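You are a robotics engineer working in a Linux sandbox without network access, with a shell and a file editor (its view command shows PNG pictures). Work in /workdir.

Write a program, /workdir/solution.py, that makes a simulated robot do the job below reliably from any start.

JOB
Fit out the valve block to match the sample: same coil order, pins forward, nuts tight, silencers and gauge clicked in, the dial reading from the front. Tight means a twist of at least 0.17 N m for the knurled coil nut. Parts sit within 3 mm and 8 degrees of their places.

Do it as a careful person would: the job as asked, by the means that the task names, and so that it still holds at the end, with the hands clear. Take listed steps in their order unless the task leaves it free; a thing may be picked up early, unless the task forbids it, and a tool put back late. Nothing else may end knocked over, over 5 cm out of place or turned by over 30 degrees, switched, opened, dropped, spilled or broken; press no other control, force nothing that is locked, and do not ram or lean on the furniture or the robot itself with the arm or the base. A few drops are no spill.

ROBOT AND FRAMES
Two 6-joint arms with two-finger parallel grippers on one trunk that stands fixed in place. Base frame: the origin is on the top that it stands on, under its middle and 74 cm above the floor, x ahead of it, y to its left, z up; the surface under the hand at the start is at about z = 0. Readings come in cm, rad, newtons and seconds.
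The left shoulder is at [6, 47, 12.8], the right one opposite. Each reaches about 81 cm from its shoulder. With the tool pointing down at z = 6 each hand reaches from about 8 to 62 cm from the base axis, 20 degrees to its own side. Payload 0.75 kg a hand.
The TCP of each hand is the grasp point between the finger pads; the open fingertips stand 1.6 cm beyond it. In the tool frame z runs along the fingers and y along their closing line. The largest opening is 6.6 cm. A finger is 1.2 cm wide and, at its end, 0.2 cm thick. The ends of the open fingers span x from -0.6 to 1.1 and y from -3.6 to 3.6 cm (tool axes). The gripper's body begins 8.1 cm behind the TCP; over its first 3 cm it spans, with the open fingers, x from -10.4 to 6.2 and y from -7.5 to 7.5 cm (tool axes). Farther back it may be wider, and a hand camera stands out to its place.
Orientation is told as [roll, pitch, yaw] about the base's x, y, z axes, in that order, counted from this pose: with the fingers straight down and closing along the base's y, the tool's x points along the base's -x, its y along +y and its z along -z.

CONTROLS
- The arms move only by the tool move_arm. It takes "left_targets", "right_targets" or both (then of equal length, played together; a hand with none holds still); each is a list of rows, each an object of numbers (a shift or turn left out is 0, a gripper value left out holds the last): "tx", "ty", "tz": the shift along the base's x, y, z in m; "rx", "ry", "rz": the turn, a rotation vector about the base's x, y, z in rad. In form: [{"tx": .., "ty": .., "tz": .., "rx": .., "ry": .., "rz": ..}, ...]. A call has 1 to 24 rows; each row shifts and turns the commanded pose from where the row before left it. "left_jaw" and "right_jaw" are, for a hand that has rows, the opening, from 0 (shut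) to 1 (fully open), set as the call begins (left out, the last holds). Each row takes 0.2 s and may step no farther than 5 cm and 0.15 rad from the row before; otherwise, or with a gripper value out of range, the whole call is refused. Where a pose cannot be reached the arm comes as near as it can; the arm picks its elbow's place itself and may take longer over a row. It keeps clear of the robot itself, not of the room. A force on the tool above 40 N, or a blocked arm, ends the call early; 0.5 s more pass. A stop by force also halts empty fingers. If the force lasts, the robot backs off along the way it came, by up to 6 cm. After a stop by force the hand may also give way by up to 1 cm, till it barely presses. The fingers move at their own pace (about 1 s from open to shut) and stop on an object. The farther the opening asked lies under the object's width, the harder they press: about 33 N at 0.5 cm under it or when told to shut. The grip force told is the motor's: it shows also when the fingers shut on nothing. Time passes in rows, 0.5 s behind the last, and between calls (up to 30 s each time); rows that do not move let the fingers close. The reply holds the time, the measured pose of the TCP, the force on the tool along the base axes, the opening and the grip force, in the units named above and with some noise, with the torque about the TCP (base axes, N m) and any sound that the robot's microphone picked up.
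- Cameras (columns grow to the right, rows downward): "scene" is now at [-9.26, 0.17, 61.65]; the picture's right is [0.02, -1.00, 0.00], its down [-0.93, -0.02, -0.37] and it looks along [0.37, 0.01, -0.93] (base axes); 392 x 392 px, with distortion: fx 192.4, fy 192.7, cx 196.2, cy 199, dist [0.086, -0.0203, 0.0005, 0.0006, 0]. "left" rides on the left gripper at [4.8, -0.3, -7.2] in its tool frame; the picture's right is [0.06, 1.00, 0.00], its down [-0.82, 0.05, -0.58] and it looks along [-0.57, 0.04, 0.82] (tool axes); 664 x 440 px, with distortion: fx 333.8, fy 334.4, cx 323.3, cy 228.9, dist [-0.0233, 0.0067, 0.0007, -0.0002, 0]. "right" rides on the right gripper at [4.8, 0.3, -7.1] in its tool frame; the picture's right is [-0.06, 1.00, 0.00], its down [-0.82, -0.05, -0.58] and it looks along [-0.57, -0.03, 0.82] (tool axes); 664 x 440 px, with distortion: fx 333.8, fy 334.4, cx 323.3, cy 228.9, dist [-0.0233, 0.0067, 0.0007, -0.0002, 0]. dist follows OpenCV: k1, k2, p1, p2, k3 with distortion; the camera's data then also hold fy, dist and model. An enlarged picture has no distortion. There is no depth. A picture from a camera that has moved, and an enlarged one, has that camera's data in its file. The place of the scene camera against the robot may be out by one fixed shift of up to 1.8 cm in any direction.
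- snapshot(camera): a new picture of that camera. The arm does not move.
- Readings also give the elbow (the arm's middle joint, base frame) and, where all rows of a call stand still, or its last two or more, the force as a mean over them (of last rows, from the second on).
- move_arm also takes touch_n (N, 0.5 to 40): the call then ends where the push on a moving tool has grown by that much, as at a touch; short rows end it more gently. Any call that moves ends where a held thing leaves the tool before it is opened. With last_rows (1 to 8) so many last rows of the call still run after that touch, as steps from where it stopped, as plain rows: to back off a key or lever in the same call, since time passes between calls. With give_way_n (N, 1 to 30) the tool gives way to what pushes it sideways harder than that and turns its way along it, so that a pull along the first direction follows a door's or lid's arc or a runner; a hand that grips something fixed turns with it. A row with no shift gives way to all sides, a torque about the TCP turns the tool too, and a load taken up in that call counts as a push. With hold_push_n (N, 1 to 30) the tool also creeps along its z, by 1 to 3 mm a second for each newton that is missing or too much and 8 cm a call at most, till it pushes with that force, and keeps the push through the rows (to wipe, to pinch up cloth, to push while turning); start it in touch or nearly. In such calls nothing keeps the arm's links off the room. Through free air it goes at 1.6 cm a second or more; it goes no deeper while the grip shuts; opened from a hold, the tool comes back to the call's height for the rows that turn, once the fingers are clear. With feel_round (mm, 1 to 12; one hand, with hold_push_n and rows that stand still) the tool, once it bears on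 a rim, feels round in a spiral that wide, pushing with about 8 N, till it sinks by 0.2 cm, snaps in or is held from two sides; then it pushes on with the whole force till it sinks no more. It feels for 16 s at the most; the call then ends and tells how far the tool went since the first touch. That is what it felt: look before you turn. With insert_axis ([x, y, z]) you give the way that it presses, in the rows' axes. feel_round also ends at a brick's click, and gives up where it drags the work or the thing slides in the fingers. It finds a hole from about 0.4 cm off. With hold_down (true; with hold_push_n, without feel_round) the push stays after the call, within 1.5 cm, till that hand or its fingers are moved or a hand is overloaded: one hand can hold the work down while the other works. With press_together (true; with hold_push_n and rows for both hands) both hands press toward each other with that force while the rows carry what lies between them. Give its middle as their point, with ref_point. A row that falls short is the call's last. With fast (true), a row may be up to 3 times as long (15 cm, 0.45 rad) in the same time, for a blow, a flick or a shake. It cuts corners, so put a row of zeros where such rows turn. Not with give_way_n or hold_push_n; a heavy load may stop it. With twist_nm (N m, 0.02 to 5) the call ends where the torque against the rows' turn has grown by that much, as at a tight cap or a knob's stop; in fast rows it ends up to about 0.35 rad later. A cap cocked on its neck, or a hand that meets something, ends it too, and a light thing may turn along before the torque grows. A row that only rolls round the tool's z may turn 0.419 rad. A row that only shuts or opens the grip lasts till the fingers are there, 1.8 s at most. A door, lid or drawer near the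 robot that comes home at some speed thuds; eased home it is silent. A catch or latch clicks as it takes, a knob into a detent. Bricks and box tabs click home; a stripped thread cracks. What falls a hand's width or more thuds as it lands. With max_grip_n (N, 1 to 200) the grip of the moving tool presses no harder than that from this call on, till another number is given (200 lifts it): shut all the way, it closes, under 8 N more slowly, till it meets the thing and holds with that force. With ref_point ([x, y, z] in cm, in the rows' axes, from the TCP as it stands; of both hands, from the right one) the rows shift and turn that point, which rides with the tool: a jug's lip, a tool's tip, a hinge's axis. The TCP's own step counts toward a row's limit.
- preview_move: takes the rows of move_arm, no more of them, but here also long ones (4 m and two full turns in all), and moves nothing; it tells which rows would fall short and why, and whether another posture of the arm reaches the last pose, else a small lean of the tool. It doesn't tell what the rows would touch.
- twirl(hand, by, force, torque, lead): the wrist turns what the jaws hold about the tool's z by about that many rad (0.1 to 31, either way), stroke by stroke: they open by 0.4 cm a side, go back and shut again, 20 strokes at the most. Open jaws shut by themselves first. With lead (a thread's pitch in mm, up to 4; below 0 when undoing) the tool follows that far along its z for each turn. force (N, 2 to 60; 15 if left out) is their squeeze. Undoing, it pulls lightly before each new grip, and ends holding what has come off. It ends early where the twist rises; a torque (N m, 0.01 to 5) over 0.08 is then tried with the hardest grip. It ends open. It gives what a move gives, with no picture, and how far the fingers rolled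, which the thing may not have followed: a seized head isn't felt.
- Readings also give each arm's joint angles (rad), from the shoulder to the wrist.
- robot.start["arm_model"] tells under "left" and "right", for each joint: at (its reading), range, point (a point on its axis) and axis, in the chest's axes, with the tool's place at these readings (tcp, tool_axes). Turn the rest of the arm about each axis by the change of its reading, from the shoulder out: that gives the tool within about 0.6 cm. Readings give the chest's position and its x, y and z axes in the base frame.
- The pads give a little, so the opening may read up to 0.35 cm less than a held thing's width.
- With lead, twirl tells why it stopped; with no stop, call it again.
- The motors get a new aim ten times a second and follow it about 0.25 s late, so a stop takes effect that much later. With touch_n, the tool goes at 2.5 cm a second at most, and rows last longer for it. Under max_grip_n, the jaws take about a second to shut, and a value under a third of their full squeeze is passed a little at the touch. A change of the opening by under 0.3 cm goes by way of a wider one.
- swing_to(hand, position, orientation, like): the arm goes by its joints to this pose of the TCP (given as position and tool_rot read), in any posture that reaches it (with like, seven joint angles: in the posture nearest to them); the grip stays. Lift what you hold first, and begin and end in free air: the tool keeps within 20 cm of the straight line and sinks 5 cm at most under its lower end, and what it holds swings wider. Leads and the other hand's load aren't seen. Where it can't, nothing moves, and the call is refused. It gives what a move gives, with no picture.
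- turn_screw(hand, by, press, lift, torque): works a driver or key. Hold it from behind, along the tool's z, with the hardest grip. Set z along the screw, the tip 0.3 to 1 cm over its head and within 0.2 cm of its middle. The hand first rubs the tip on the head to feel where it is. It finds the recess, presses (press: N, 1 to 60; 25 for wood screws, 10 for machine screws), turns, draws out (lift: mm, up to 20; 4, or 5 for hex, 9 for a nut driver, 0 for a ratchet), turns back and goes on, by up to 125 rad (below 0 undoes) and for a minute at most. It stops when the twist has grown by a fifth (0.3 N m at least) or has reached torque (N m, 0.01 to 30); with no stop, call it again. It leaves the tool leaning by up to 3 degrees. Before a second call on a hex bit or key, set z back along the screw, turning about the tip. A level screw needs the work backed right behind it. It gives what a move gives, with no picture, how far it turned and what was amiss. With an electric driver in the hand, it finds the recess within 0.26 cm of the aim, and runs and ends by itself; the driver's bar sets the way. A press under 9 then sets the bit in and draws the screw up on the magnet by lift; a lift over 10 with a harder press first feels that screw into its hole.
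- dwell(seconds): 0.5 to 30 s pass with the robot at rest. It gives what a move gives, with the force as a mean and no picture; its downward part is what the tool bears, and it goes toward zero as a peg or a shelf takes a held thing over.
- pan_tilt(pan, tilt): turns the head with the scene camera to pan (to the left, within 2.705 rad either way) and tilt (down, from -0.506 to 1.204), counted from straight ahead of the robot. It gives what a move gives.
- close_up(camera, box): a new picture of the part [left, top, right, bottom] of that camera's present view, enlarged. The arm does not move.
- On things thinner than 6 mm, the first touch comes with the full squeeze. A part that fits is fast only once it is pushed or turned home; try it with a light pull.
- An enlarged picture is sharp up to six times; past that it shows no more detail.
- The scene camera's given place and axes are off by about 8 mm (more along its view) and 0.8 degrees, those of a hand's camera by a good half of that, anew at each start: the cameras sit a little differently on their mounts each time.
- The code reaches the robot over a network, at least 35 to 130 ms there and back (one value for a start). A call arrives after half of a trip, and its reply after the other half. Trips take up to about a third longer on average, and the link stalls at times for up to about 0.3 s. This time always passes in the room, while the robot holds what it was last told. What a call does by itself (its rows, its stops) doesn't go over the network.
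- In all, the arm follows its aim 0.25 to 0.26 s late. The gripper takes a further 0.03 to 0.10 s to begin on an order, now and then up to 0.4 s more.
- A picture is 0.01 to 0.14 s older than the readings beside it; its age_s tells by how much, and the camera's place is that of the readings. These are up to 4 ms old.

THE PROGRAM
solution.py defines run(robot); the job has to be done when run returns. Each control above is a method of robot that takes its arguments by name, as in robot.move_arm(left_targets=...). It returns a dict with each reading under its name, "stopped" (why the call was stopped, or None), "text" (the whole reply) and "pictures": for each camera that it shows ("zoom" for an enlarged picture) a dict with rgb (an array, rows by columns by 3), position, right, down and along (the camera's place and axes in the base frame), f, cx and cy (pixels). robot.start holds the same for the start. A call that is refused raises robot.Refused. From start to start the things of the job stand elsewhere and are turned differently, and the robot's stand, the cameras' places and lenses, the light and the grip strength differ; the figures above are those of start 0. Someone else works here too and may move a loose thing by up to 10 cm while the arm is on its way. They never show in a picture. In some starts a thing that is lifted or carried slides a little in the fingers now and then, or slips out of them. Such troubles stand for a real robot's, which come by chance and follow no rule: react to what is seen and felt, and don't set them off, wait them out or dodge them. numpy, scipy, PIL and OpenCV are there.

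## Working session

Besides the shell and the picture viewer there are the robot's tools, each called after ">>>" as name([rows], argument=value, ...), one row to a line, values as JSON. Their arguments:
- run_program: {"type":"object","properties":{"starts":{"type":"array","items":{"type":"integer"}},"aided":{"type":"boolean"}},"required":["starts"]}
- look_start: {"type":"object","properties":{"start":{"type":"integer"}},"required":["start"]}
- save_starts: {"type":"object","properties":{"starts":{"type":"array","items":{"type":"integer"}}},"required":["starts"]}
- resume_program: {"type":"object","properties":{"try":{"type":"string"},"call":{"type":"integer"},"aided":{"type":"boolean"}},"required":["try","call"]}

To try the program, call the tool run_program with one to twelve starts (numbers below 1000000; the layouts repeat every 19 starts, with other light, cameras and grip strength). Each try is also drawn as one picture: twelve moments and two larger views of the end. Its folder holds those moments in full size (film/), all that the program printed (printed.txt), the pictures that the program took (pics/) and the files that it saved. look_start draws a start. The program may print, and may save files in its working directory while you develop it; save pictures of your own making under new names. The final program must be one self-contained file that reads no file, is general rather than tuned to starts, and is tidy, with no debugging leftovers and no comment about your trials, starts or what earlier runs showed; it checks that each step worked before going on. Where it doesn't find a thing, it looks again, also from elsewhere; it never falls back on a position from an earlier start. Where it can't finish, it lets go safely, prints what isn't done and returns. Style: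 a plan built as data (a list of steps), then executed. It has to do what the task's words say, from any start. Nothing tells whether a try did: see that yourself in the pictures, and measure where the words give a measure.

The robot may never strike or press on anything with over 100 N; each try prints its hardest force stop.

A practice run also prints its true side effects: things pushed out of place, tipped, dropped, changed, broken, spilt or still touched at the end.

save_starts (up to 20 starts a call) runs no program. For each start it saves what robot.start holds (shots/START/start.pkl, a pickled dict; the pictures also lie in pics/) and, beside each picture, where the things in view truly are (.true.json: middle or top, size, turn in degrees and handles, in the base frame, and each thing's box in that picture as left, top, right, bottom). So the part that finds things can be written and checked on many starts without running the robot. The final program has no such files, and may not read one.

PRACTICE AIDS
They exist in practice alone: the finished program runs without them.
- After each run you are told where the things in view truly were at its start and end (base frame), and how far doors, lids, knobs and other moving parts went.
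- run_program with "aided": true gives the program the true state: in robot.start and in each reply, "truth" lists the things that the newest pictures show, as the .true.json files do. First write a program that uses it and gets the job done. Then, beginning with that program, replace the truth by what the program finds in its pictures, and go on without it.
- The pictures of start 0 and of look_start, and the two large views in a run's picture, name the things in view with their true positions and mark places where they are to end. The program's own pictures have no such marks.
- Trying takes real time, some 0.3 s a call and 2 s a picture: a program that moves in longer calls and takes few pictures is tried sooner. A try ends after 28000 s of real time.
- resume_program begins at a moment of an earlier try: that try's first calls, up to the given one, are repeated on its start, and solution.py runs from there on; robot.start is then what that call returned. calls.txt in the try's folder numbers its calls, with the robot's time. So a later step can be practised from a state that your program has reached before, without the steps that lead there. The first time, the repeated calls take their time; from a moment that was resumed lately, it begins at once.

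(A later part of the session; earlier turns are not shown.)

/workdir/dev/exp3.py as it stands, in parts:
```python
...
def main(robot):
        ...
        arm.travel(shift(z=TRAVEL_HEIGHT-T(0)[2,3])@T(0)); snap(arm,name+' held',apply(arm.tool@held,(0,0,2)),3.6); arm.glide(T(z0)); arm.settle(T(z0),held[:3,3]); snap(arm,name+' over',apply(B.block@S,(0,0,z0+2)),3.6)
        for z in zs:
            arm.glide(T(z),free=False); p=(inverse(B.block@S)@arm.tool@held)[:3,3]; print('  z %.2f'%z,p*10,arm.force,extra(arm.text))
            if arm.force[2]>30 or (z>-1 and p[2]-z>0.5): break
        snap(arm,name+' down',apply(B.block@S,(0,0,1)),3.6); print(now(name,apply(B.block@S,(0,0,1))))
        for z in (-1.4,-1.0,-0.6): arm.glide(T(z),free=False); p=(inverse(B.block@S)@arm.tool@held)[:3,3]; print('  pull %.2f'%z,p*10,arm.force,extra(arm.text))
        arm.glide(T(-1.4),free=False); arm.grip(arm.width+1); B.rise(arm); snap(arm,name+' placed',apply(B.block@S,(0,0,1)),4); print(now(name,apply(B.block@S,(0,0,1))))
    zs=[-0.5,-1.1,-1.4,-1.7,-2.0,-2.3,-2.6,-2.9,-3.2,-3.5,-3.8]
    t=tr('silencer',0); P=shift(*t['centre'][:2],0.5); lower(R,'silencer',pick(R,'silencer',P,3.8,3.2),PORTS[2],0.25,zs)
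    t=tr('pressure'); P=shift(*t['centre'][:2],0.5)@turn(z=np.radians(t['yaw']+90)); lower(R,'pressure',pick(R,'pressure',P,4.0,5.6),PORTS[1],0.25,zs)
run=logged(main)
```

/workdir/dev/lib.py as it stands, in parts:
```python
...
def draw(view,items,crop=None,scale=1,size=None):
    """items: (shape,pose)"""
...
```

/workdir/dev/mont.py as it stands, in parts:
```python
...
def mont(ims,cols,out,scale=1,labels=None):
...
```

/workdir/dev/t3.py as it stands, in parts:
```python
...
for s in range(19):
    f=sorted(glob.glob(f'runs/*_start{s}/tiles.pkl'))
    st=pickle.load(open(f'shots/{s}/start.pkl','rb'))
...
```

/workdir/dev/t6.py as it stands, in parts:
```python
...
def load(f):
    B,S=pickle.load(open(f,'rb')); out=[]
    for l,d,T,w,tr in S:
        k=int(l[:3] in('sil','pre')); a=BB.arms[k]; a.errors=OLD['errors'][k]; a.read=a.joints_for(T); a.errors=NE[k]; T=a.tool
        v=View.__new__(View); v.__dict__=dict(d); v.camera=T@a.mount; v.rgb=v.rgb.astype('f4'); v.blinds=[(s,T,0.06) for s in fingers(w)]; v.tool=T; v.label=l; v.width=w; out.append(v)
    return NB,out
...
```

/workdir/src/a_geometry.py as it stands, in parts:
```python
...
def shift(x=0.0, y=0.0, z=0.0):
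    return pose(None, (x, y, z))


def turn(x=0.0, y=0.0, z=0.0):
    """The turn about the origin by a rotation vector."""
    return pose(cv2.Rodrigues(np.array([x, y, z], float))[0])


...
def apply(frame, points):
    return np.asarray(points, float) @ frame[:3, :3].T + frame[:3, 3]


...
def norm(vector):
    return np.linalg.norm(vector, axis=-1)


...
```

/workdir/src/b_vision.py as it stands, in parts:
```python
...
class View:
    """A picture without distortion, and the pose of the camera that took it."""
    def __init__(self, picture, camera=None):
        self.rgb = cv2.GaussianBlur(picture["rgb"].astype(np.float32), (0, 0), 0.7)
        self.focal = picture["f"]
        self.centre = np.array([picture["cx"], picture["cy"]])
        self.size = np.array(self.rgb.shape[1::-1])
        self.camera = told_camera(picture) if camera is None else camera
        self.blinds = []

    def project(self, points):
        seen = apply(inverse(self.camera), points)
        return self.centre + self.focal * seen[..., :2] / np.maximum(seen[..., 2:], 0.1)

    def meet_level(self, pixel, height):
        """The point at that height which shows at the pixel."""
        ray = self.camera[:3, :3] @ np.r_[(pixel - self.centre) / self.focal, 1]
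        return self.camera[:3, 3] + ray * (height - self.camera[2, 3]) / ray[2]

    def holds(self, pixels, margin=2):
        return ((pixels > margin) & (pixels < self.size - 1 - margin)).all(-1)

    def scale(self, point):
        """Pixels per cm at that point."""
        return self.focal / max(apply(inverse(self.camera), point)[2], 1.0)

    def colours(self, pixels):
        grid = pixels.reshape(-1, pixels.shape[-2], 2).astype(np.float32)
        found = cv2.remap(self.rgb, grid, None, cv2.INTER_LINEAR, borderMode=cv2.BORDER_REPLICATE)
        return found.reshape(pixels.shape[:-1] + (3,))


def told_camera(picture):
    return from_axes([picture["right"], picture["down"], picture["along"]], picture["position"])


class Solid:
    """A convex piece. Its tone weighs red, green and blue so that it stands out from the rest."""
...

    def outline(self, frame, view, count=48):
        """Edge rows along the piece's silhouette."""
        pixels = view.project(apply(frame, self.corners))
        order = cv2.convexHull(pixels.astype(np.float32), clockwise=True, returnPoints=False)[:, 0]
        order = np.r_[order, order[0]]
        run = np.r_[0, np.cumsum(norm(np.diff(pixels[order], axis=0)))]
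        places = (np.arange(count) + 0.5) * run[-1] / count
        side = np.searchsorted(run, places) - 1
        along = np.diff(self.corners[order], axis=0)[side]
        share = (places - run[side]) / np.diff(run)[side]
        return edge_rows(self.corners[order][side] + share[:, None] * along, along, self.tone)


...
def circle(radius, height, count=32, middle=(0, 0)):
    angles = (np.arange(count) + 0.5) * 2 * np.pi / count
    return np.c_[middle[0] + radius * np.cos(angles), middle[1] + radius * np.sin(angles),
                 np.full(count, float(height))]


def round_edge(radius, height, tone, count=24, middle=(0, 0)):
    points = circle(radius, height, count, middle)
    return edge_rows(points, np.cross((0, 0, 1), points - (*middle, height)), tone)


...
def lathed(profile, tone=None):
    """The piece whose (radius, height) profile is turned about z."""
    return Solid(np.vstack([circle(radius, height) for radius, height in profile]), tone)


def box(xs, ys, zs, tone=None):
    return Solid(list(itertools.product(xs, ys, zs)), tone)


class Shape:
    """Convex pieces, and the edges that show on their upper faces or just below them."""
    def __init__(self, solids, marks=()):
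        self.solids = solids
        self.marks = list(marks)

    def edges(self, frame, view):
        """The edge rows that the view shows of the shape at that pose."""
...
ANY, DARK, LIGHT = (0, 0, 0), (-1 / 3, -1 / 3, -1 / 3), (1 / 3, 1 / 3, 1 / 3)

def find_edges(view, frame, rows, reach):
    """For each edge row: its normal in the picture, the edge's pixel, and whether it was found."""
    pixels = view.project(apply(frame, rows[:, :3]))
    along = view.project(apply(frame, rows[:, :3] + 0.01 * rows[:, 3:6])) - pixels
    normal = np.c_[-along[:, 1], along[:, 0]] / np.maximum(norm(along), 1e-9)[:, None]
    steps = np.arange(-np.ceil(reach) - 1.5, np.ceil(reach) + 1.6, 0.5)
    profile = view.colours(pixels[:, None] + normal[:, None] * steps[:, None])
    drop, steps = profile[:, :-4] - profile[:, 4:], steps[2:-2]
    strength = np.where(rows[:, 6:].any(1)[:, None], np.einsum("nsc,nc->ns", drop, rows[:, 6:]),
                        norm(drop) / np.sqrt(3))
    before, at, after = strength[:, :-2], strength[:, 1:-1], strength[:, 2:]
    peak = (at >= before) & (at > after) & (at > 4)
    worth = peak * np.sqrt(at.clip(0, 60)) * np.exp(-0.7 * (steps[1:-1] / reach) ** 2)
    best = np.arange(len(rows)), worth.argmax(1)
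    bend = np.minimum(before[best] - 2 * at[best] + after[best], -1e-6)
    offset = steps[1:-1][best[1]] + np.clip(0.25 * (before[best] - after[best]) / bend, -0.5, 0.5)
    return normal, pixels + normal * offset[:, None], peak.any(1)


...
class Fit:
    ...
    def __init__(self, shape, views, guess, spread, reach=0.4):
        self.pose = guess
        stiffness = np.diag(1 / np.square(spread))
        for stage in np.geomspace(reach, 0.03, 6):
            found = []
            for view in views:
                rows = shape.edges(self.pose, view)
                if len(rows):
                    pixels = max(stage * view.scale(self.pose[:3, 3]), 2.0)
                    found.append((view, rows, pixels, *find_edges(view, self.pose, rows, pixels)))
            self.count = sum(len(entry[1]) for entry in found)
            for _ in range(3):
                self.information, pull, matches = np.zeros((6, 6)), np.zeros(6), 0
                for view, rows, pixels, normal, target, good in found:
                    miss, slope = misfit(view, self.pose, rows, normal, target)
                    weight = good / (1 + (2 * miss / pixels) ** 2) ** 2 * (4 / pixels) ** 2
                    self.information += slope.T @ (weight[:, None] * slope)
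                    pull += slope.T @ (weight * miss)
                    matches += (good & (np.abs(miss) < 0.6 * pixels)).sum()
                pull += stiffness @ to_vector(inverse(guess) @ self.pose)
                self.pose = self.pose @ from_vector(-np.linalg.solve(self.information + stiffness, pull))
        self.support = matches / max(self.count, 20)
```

```bash
cd /workdir; python - <<'E'
import re
s=open('src/b_vision.py').read()
s=s.replace('''        self.blinds = []

''','''        self.blinds = []
        self.fields = {}

''')
s=s.replace('''def told_camera(picture):''','''    def slopes(self, tone, shrink):
        """The directions of the edges in the shrunken picture, near unit length where they are clear."""
        key = (tuple(tone), shrink)
        if key not in self.fields:
            small = cv2.resize(self.rgb, None, fx=shrink, fy=shrink, interpolation=cv2.INTER_AREA)
            small = cv2.GaussianBlur(small, (0, 0), 0.7)
            layers = small @ np.reshape(tone, (3, 1)) if any(tone) else small / np.sqrt(3)
            slope = np.stack(np.gradient(layers, axis=(1, 0)), -1)
            size = np.sqrt((slope ** 2).sum((2, 3), keepdims=True))
            self.fields[key] = (slope / (size + 2.5)).astype(np.float32)
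        return self.fields[key]


def told_camera(picture):''').replace('''(3,))


    def slopes''','''(3,))

    def slopes''')
s=s.replace('''def find_edges(view, frame, rows, reach):
    """For each edge row: its normal in the picture, the edge's pixel, and whether it was found."""
    pixels = view.project(apply(frame, rows[:, :3]))
    along = view.project(apply(frame, rows[:, :3] + 0.01 * rows[:, 3:6])) - pixels
    normal = np.c_[-along[:, 1], along[:, 0]] / np.maximum(norm(along), 1e-9)[:, None]
''','''def show_rows(view, frame, rows):
    """The pixels of edge rows, and their normals in the picture."""
    pixels = view.project(apply(frame, rows[:, :3]))
    along = view.project(apply(frame, rows[:, :3] + 0.01 * rows[:, 3:6])) - pixels
    return pixels, np.c_[-along[:, 1], along[:, 0]] / np.maximum(norm(along), 1e-9)[:, None]


def scan(shape, view, guess, radius=0.1):
    """Slides a shape over the picture. Gives its best likeness, up to 1, and the pose for that."""
    rows = shape.edges(guess, view)
    if len(rows) < 25:
        return 0.0, guess
    middle = apply(guess, rows[:, :3].mean(0))
    shrink = min(1.0, 2 ** (np.round(2 * np.log2(11 / view.scale(middle))) / 2))
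    reach = int(radius * view.scale(middle) * shrink) + 1
    pixels, normal = show_rows(view, guess, rows)
    columns, lines = ((pixels + 0.5) * shrink).astype(int).T
    steps = np.arange(-reach, reach + 1)
    total = np.zeros((len(steps), len(steps)))
    for tone in np.unique(rows[:, 6:], axis=0):
        own, field = (rows[:, 6:] == tone).all(1), view.slopes(tone, shrink)
        near = field[(lines[own, None] + steps).clip(0, field.shape[0] - 1)[:, :, None],
                     (columns[own, None] + steps).clip(0, field.shape[1] - 1)[:, None]]
        drop = -np.einsum("nyxcd,nd->nyxc", near, normal[own].astype(np.float32))
        total += (drop[..., 0] if tone.any() else norm(drop)).sum(0)
    best = np.array(np.unravel_index(total.argmax(), total.shape))[::-1]
    found = view.meet_level(view.project(middle) + (best - reach) / shrink, middle[2])
    return total.max() / len(rows), shift(*found - middle) @ guess


def find_edges(view, frame, rows, reach):
    """For each edge row: its normal in the picture, the edge's pixel, and whether it was found."""
    pixels, normal = show_rows(view, frame, rows)
''')
s=s.replace('''    def outline(self, frame, view, count=48):
        """Edge rows along the piece's silhouette."""
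''','''    def outline(self, frame, view):
        """Edge rows along the piece's silhouette."""
''').replace('''        places = (np.arange(count) + 0.5)''','''        count = int(4.5 * run[-1] / view.scale(frame[:3, 3])) + 4
        places = (np.arange(count) + 0.5)''')
s=s.replace('''        self.marks = list(marks)
''','''        self.marks = list(marks)
        self.corners = np.vstack([solid.corners for solid in solids])
''')
s=s.replace('''        self.support = matches / max(self.count, 20)
''','''        self.support = matches / max(self.count, 20)
''')
open('src/b_vision.py','w').write(s)
E
cat > src/c_shapes.py <<'E'
# ---------------------------------------------------------------------------- what things look like

PORTS = [shift(0, y, 0) for y in (6.2, 0, -6.2)]
TUBES = [shift(6.6, y, 0) for y in (5.2, 0, -5.2)]
LEDGES = [shift(0.2, y, 0) for y in (3.1, -3.1)]
BLOCK_HEIGHT, VALVE_TOP, COIL_TOP, TUBE_TOP, PORT_DEPTH = 2.4, 2.8, 5.8, 7.0, 1.5
BLUE_RING, RED_NEEDLE = (-0.7, 0, 0.7), (1, -0.5, -0.5)
NEEDLE_AT_ZERO = np.radians(135)

BLOCK = Shape(
    [box((4.2, 8.7), (tube[1, 3] - 1.4, tube[1, 3] + 1.4), (0, VALVE_TOP)) for tube in TUBES],
    [round_edge(0.795, 0, BLUE_RING, 32, port[:2, 3]) for port in PORTS]
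    + [round_edge(0.095, 2.88, DARK, 10, (4.65, tube[1, 3] + y)) for tube in TUBES for y in (-0.9, 0.9)]
    + [round_edge(0.3, TUBE_TOP, ANY, 12, tube[:2, 3]) for tube in TUBES])
BLOCK_BODY = box((-2.3, 9.2), (-9.6, 9.6), (-BLOCK_HEIGHT, 0))
TUBE = lathed([(0.39, VALVE_TOP), (0.39, TUBE_TOP)])
SAMPLE_ROOM = box((-3.5, 12), (-11, 11), (-3, 13))


def fingers(width):
    """The two fingers in the tool's frame."""
    sections = [(1.6, -0.27, 0.78, 0.25), (-4.6, -1.5, 2.0, 2.6)]
    return [Solid([(x, side * (width / 2 + y), z) for z, back, front, thick in sections
                   for x in (back, front) for y in (0.08, thick)]) for side in (1, -1)]


class Part:
    """A kind of part. Its frame lies in the middle of its foot; x points to its back.

    It shows as a spot of that tone and radius about the eye point. The fingers take it across y,
    where it is that wide, at the height called hold, and the TCP stays that far short of it. The
    rests are the turns in which it may lie on a level face.
    """

    def __init__(self, name, shape, tone, spot, eye, width, hold, short, rests, has_stem=False,
                 is_round=True, has_front=False):
        self.name, self.shape, self.tone, self.spot, self.eye = name, shape, tone, spot, (0, 0, eye)
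        self.width, self.hold, self.short = width, hold, short
        self.has_stem, self.is_round, self.has_front = has_stem, is_round, has_front
        self.rests = [shift(z=-apply(rest, shape.corners)[:, 2].min()) @ rest for rest in [np.eye(4), *rests]]

    def ways_to_lie(self):
        return [turn(z=yaw) @ rest for index, rest in enumerate(self.rests)
                for yaw in np.arange(1 if self.is_round and index == 0 else 20) * np.pi / 10]


def coil(colour):
    tone = (colour - colour.mean()) / norm(colour - colour.mean())
    body = np.vstack([circle(0.33, height, 16) for height in (0, 3)])
    body[:, :2] += np.sign(body[:, :2]) * (1.17, 0.77)
    shape = Shape([Solid(body, tone), box((-1.78, -1.5), (-0.88, 0.88), (0.5, 2.55), DARK),
                   box((-2.7, -1.8), (-0.65, 0.65), (0.8, 2.0))], [round_edge(0.42, 2.89, DARK, 16)])
    return Part("coil", shape, tone, 1.5, 2.0, width=2.2, hold=1.8, short=0.6, rests=[], is_round=False,
                has_front=True)


NUT = Part(
    "nut",
    Shape([lathed([(0.8, 0), (1.16, 0.27), (1.16, 1.4)], DARK)], [round_edge(0.435, 1.4, ANY, 16)]),
    DARK, 1.2, 0.8, width=2.35, hold=0.85, short=1.05, rests=[])
SILENCER = Part(
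    "silencer",
    Shape([lathed([(0.28, 0), (0.38, 0.1), (0.38, 1.5)], DARK), lathed([(0.8, 1.5), (0.8, 2.03)], DARK),
           lathed([(0.78, 2.03), (0.78, 4.57), (0.6, 4.9)], ANY)], [round_edge(0.6, 4.9, ANY, 10)]),
    LIGHT, 0.9, 3.8, width=1.56, hold=3.5, short=0.3, rests=[turn(y=np.pi / 2)], has_stem=True)
GAUGE = Part(
    "gauge",
    Shape([lathed([(0.3, 0), (0.38, 0.1), (0.38, 1.5)], ANY), lathed([(0.6, 1.5), (0.6, 2.4)], DARK),
           lathed([(2.0, 2.4), (2.0, 4.0)], DARK)], [round_edge(1.835, 3.93, LIGHT, 48)]),
    LIGHT, 1.8, 3.9, width=4.0, hold=3.2, short=0.8, rests=[], has_stem=True, has_front=True)


E
python - <<'E'
s=open('/workdir/src/d_finding.py').read()
s+='''def spots(view, part, floor, most=8):
    """The places where a spot like the part's shows, the clearest first."""
    size = 0.7 * part.spot * view.scale(view.meet_level(view.size / 2, floor))
    layer = view.rgb @ np.array(part.tone, np.float32)
    stand_out = cv2.GaussianBlur(layer, (0, 0), 0.7 * size) - cv2.GaussianBlur(layer, (0, 0), 1.5 * size)
    peaks = np.argwhere((stand_out > 5) & (stand_out == cv2.dilate(stand_out, np.ones((int(2 * size) | 1,) * 2))))
    return peaks[np.argsort(-stand_out[tuple(peaks.T)])[:most], ::-1].astype(float)


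def find_parts(view, part, floor=0.5):
    """The likeness and pose of each such part that the view seems to show."""
    found = []
    for pixel in spots(view, part, floor):
        guesses = [shift(*view.meet_level(pixel, floor + apply(way, part.eye)[2]) - apply(way, part.eye)) @ way
                   for way in part.ways_to_lie()]
        found.append(max((scan(part.shape, view, guess, 1.2) for guess in guesses), key=lambda entry: entry[0]))
    return found


def with_front(view, part, frame):
    """The pose turned about its own axis as the gauge's needle tells; other parts stay as they are."""
    if part is not GAUGE:
        return frame
    rings = np.array([circle(radius, 4.0, 180) for radius in np.linspace(0.6, 1.3, 8)])
    redness = (view.colours(view.project(apply(frame, rings))) @ RED_NEEDLE).mean(0)
    weight = (redness - (redness.max() + np.median(redness)) / 2).clip(0)
    return frame @ turn(z=np.arctan2(*(weight @ rings[0])[1::-1]) - NEEDLE_AT_ZERO)


'''
open('/workdir/src/d_finding.py','w').write(s)
E
cat > dev/t9.py <<'E'
import sys,pickle,time; sys.path.insert(0,'dev')
from lib import *; from mont import mont
P={'green':coil(np.array([60.,150,70])),'orange':coil(np.array([220.,100,40])),'blue':coil(np.array([50.,110,200])),'knurled':NUT,'silencer':SILENCER,'pressure':GAUGE}
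res={k:([],[]) for k in P}
for f in sorted(glob.glob('runs/00[78]_start*')):
    T=pickle.load(open(f+'/tiles.pkl','rb')); V=[View(p) for p in T['tiles']]; t0=time.time(); line=f[-7:]
    n=int(f.split('start')[1]); truth=json.load(open(f'shots/{n}/pics/000_scene.true.json'))['things'] if (json:=__import__('json')) else 0
    for k,p in P.items():
        F=[(l,fr,i) for i,v in enumerate(V) for l,fr in find_parts(v,p)]
        tr=[t for t in truth if t['name'].startswith(k)]; used=set(); good=[]
        for t in tr:
            m=[j for j,(l,fr,i) in enumerate(F) if norm(apply(fr,(0,0,2))[:2]-t['centre'][:2])<3.0]; used|=set(m); good.append(max([F[j][0] for j in m],default=0))
        bad=sorted([(round(F[j][0],2),F[j][1][:2,3].round().astype(int).tolist()) for j in range(len(F)) if j not in used])[::-1][:2]
        line+=f'\n   {k} {np.round(good,2)} x {bad}'
    print(line.replace('np.float64',''),round(time.time()-t0,1))
E
python dev/t9.py 2>&1 | head -70
```

```text
_start0
   green [0.86 0.  ] x [((0.53), [20, 16]), ((0.5), [53, 33])]
   orange [0.9] x [((0.53), [15, 17]), ((0.52), [19, -32])]
   blue [0.82] x [((0.54), [53, 22]), ((0.44), [20, 19])]
   knurled [0.91 0.89 0.89] x [((0.74), [14, 24]), ((0.72), [17, 20])]
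   silencer [0.74 0.74] x [((0.72), [42, 19]), ((0.71), [42, 32])]
   pressure [0.78] x [((0.75), [42, 26]), ((0.38), [26, -8])] 9.7
_start1
   green [0.7 0. ] x [((0.49), [52, 37]), ((0.36), [21, -22])]
   orange [0.79] x [((0.52), [52, 31]), ((0.52), [20, -15])]
   blue [0.8] x [((0.7), [17, -21]), ((0.6), [20, -16])]
   knurled [0.89 0.87 0.86] x [((0.69), [56, 39]), ((0.61), [22, 33])]
   silencer [0.69 0.71] x [((0.69), [17, 26]), ((0.67), [41, 35])]
   pressure [0.66] x [((0.72), [41, 29]), ((0.66), [17, 18])] 8.8
_start2
   green [0.75] x [((0.52), [57, 34]), ((0.37), [61, -25])]
   orange [0.84] x [((0.59), [18, -18]), ((0.57), [24, 17])]
   blue [0.83] x [((0.6), [15, -16]), ((0.57), [57, 23])]
   knurled [0.89 0.89 0.89] x [((0.63), [21, 23]), ((0.58), [47, 28])]
   silencer [0.9  0.84] x [((0.76), [24, 20]), ((0.72), [46, 33])]
   pressure [0.81] x [((0.78), [46, 27]), ((0.38), [16, -6])] 7.3
_start3
   green [0.77 0.  ] x [((0.49), [45, 44]), ((0.48), [57, 35])]
   orange [0.87] x [((0.56), [56, 44]), ((0.56), [56, 35])]
   blue [0.79] x [((0.56), [45, 33]), ((0.5), [62, 52])]
   knurled [0.87 0.87 0.87] x [((0.72), [49, 35]), ((0.68), [48, 47])]
   silencer [0.68 0.69] x [((0.69), [18, 18]), ((0.68), [12, 34])]
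   pressure [0] x [((0.71), [35, 36]), ((0.55), [7, -22])] 7.1
_start4
   green [0.82 0.  ] x [((0.55), [62, 37]), ((0.4), [63, -25])]
   orange [0.89] x [((0.61), [62, 31]), ((0.48), [35, -18])]
   blue [0.83] x [((0.49), [62, 25]), ((0.39), [30, -12])]
   knurled [0.9  0.9  0.89] x [((0.54), [21, 19]), ((0.53), [23, 24])]
   silencer [0.7  0.69] x [((0.74), [18, 25]), ((0.69), [50, 35])]
   pressure [0.62] x [((0.62), [51, 29]), ((0.35), [34, -4])] 14.1
_start5
   green [0.77] x [((0.74), [60, 40]), ((0.43), [61, -22])]
   orange [0.79] x [((0.78), [60, 34]), ((0.57), [21, 36])]
   blue [0] x [((0.82), [21, 38]), ((0.78), [60, 29])]
   knurled [0.92 0.92 0.91] x [((0.7), [20, 37]), ((0.65), [22, 31])]
   silencer [0.7 0.7] x [((0.7), [49, 38]), ((0.69), [48, 25])]
   pressure [0.84] x [((0.69), [49, 32]), ((0.32), [15, 21])] 7.8
_start6
   green [0.75 0.  ] x [((0.52), [48, 34]), ((0.49), [59, 24])]
   orange [0.87] x [((0.6), [48, 29]), ((0.59), [59, 24])]
   blue [0.82] x [((0.58), [48, 24]), ((0.56), [19, 1])]
   knurled [0.89 0.89 0.87] x [((0.77), [51, 31]), ((0.77), [51, 25])]
   silencer [0.69 0.68] x [((0.75), [12, -27]), ((0.73), [11, -29])]
   pressure [0.75] x [((0.73), [38, 27]), ((0.39), [10, 17])] 7.7
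_start7
   green [0.78 0.  ] x [((0.48), [43, 34]), ((0.46), [53, 24])]
   orange [0.81] x [((0.58), [53, 24]), ((0.58), [45, 19])]
   blue [0.84] x [((0.56), [7, 26]), ((0.54), [42, 23])]
   knurled [0.82 0.83 0.84] x [((0.71), [46, 24]), ((0.7), [45, 30])]
   silencer [0.71 0.7 ] x [((0.71), [32, 33]), ((0.7), [32, 21])]
   pressure [0.78] x [((0.8), [32, 27]), ((0.34), [10, 19])] 9.3
_start8
   green [0.73 0.  ] x [((0.55), [61, 46]), ((0.49), [49, 38])]
   orange [0.85] x [((0.71), [61, 46]), ((0.61), [62, 31])]
   blue [0.87] x [((0.79), [63, 29]), ((0.73), [62, 39])]
   knurled [0.89 0.88 0.87] x [((0.63), [9, 23]), ((0.61), [53, 28])]
   silencer [0.72 0.7 ] x [((0.78), [16, -22]), ((0.72), [-24, -36])]
   pressure [0.73] x [((0.65), [38, 30]), ((0.39), [12, -19])] 6.5
_start9
   green [0.71 0.  ] x [((0.55), [62, 37]), ((0.5), [57, -18])]
   orange [0.84] x [((0.69), [62, 38]), ((0.69), [60, 52])]
   blue [0.8] x [((0.76), [63, 36]), ((0.56), [48, 32])]
   knurled [0.85 0.88 0.89] x [((0.65), [28, 38]), ((0.62), [52, 46])]
   silencer [0.69 0.7 ] x [((0.73), [18, 34]), ((0.67), [38, 41])]
   pressure [0.66] x [((0.71), [38, 35]), ((0.42), [18, 29])] 6.0
```

```bash
cd /workdir; python - <<'E'
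s=open('src/c_shapes.py').read()
s=s.replace("(0.38, 0.1), (0.38, 1.5)], DARK), lathed([(0.8","(0.38, 0.1), (0.38, 1.5)]), lathed([(0.8").replace("(0.38, 1.5)], ANY), lathed([(0.6, 1.5), (0.6, 2.4)], DARK)","(0.38, 1.5)]), lathed([(0.6, 1.5), (0.6, 2.4)])")
open('src/c_shapes.py','w').write(s)
E
cat > dev/tiles.py <<'E'
import sys,pickle,time,json; sys.path.insert(0,'dev')
from lib import *; from mont import mont
def layouts(only=None):
    for f in sorted(glob.glob('runs/00[78]_start*'),key=lambda f:int(f.split('start')[1])):
        n=int(f.split('start')[1])
        if only and n not in only: continue
        T=pickle.load(open(f+'/tiles.pkl','rb')); V=[View(p) for p in T['tiles']]
        truth=json.load(open(f'shots/{n}/pics/000_scene.true.json'))['things']
        yield n,V,truth
E
cat > dev/t9.py <<'E'
from tiles import *
P={'knurled':NUT,'silencer':SILENCER,'pressure':GAUGE}
ims=[];lab=[]
for n,V,truth in layouts():
    for k in sys.argv[1:]:
        p=P[k]; F=sorted([(l,fr,i) for i,v in enumerate(V) for l,fr in find_parts(v,p)],key=lambda e:-e[0])[:7]
        for l,fr,i in F: ims.append(draw(V[i],[],(apply(fr,(0,0,2)),4),size=120)); lab.append('%d %.2f%s'%(n,l,'' if fr[2,2]>.9 else 'L'))
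mont(ims,14,'v/a.png',labels=lab)
E
python dev/t9.py silencer
```

```text
(no output)
```

View /workdir/v/a.png

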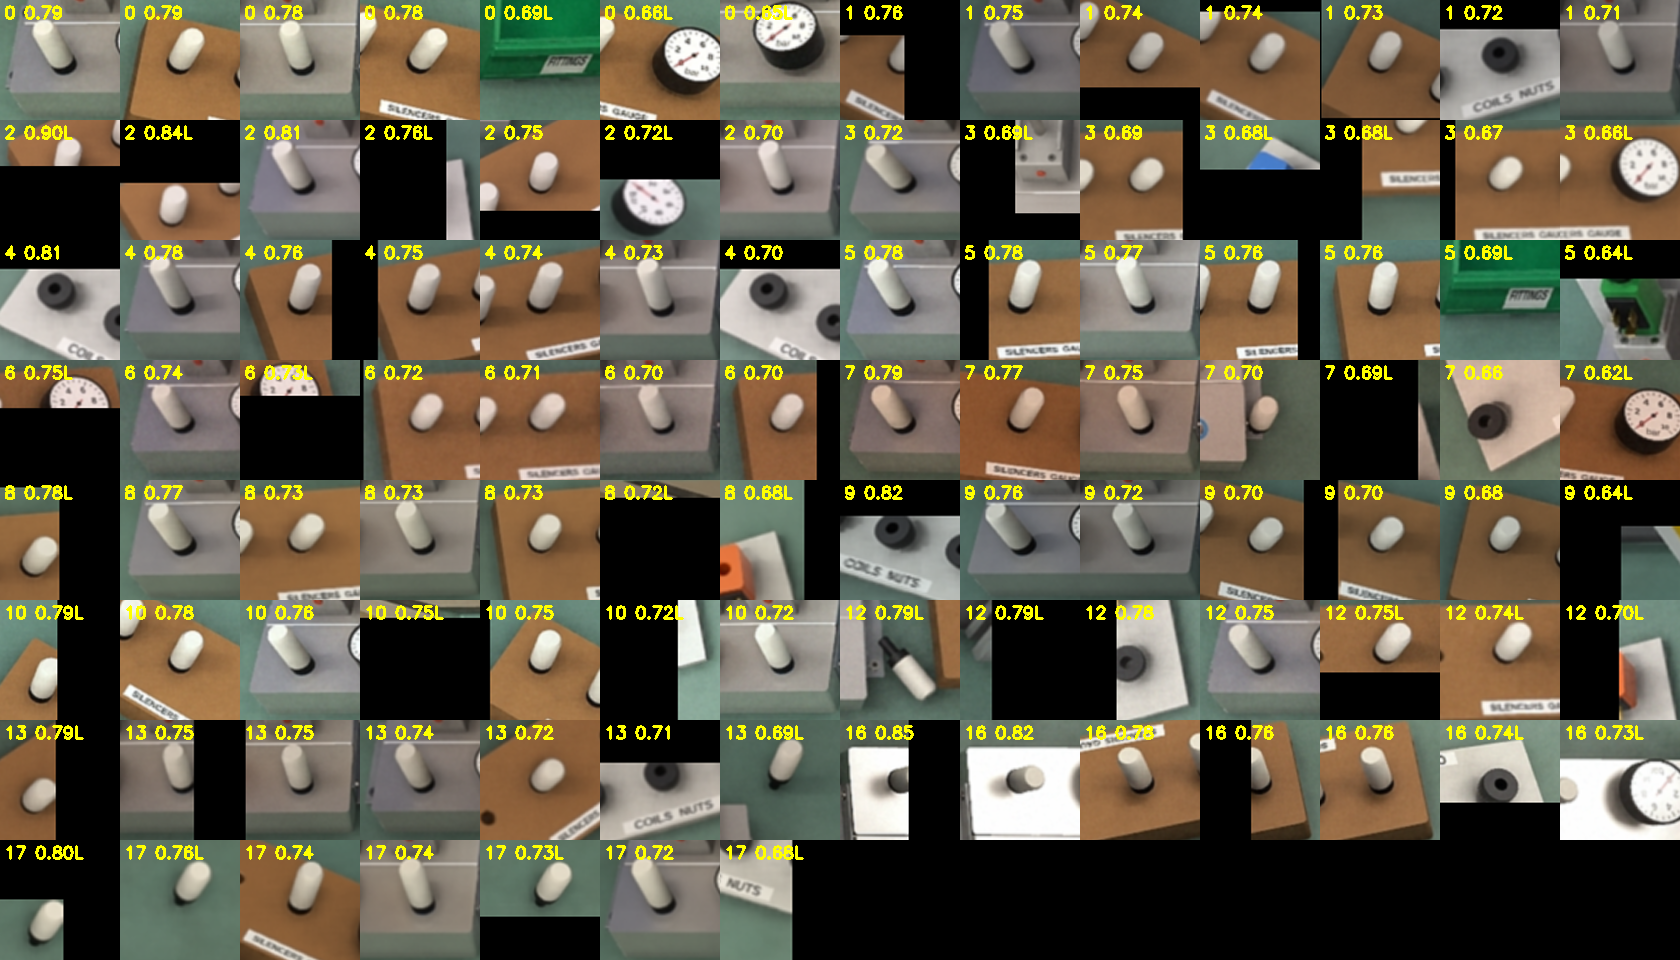

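```bash
cd /workdir; python - <<'E'
s=open('src/b_vision.py').read()
s=s.replace('''        drop = -np.einsum("nyxcd,nd->nyxc", near, normal[own].astype(np.float32))
        total += (drop[..., 0] if tone.any() else norm(drop)).sum(0)
''','''        across, down = normal[own].T.astype(np.float32)[:, :, None, None, None]
        drop = -(near[..., 0] * across + near[..., 1] * down)
        total += (drop[..., 0] if tone.any() else norm(drop) - 0.7 * norm(near[..., 0] * down - near[..., 1] * across)).sum(0)
''')
open('src/b_vision.py','w').write(s)
s=open('src/d_finding.py').read()
s=s.replace('''        found.append(max((scan(part.shape, view, guess, 1.2) for guess in guesses), key=lambda entry: entry[0]))
    return found
''','''        scans = [scan(part.shape, view, guess, 1.2) for guess in guesses]
        scans = [entry for entry in scans if has_colour(view, part, entry[1])]
        found += [max(scans, key=lambda entry: entry[0])] if scans else []
    return found
''')
s=s.replace('''def find_parts(''','''def has_colour(view, part, frame):
    """Whether the view shows all of a part at that pose, and the part's colour there."""
    if not view.holds(view.project(apply(frame, part.shape.corners))).all():
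        return False
    pixels = view.project(apply(frame, circle(0.55 * part.spot, part.eye[2], 12)))
    colour = np.median(view.colours(pixels), axis=0)
    tint, level = colour - colour.mean(), colour.mean() / np.median(view.rgb[::8, ::8].mean(2))
    if part.tone is DARK or part.tone is LIGHT:
        return norm(tint) < 0.3 * colour.mean() + 5 and (level < 0.85 if part.tone is DARK else level > 0.7)
    return tint @ part.tone > max(0.88 * norm(tint), 0.3 * colour.mean())


def find_parts(''')
open('src/d_finding.py','w').write(s)
s=open('src/c_shapes.py').read()
s=s.replace("tone, 1.5, 2.0, width","tone, 1.5, 2.9, width")
open('src/c_shapes.py','w').write(s)
E
cat > dev/t9.py <<'E'
from tiles import *
P={'green':coil(np.array([60.,150,70])),'orange':coil(np.array([220.,100,40])),'blue':coil(np.array([50.,110,200])),'knurled':NUT,'silencer':SILENCER,'pressure':GAUGE}
ims=[];lab=[]
for n,V,truth in layouts():
    for k,m in zip(sys.argv[1::2],sys.argv[2::2]):
        p=P[k]; F=sorted([(l,fr,i) for i,v in enumerate(V) for l,fr in find_parts(v,p)],key=lambda e:-e[0]); G=[]
        for e in F:
            if all(norm(e[1][:2,3]-g[1][:2,3])>2.5 for g in G): G.append(e)
        for j in range(int(m)):
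            if j<len(G): l,fr,i=G[j]; ims.append(draw(V[i],[],(apply(fr,(0,0,2)),4),size=100)); lab.append('%d %.2f%s'%(n,l,'' if fr[2,2]>.9 else 'L'))
            else: ims.append(np.zeros((100,100,3),np.uint8)); lab.append('')
mont(ims,sum(map(int,sys.argv[2::2])),'v/a.png',labels=lab)
E
time python dev/t9.py silencer 6 pressure 3 knurled 4 green 2 orange 2 blue 2
```

```text
real	1m49.147s
user	1m49.095s
sys	0m0.176s
```

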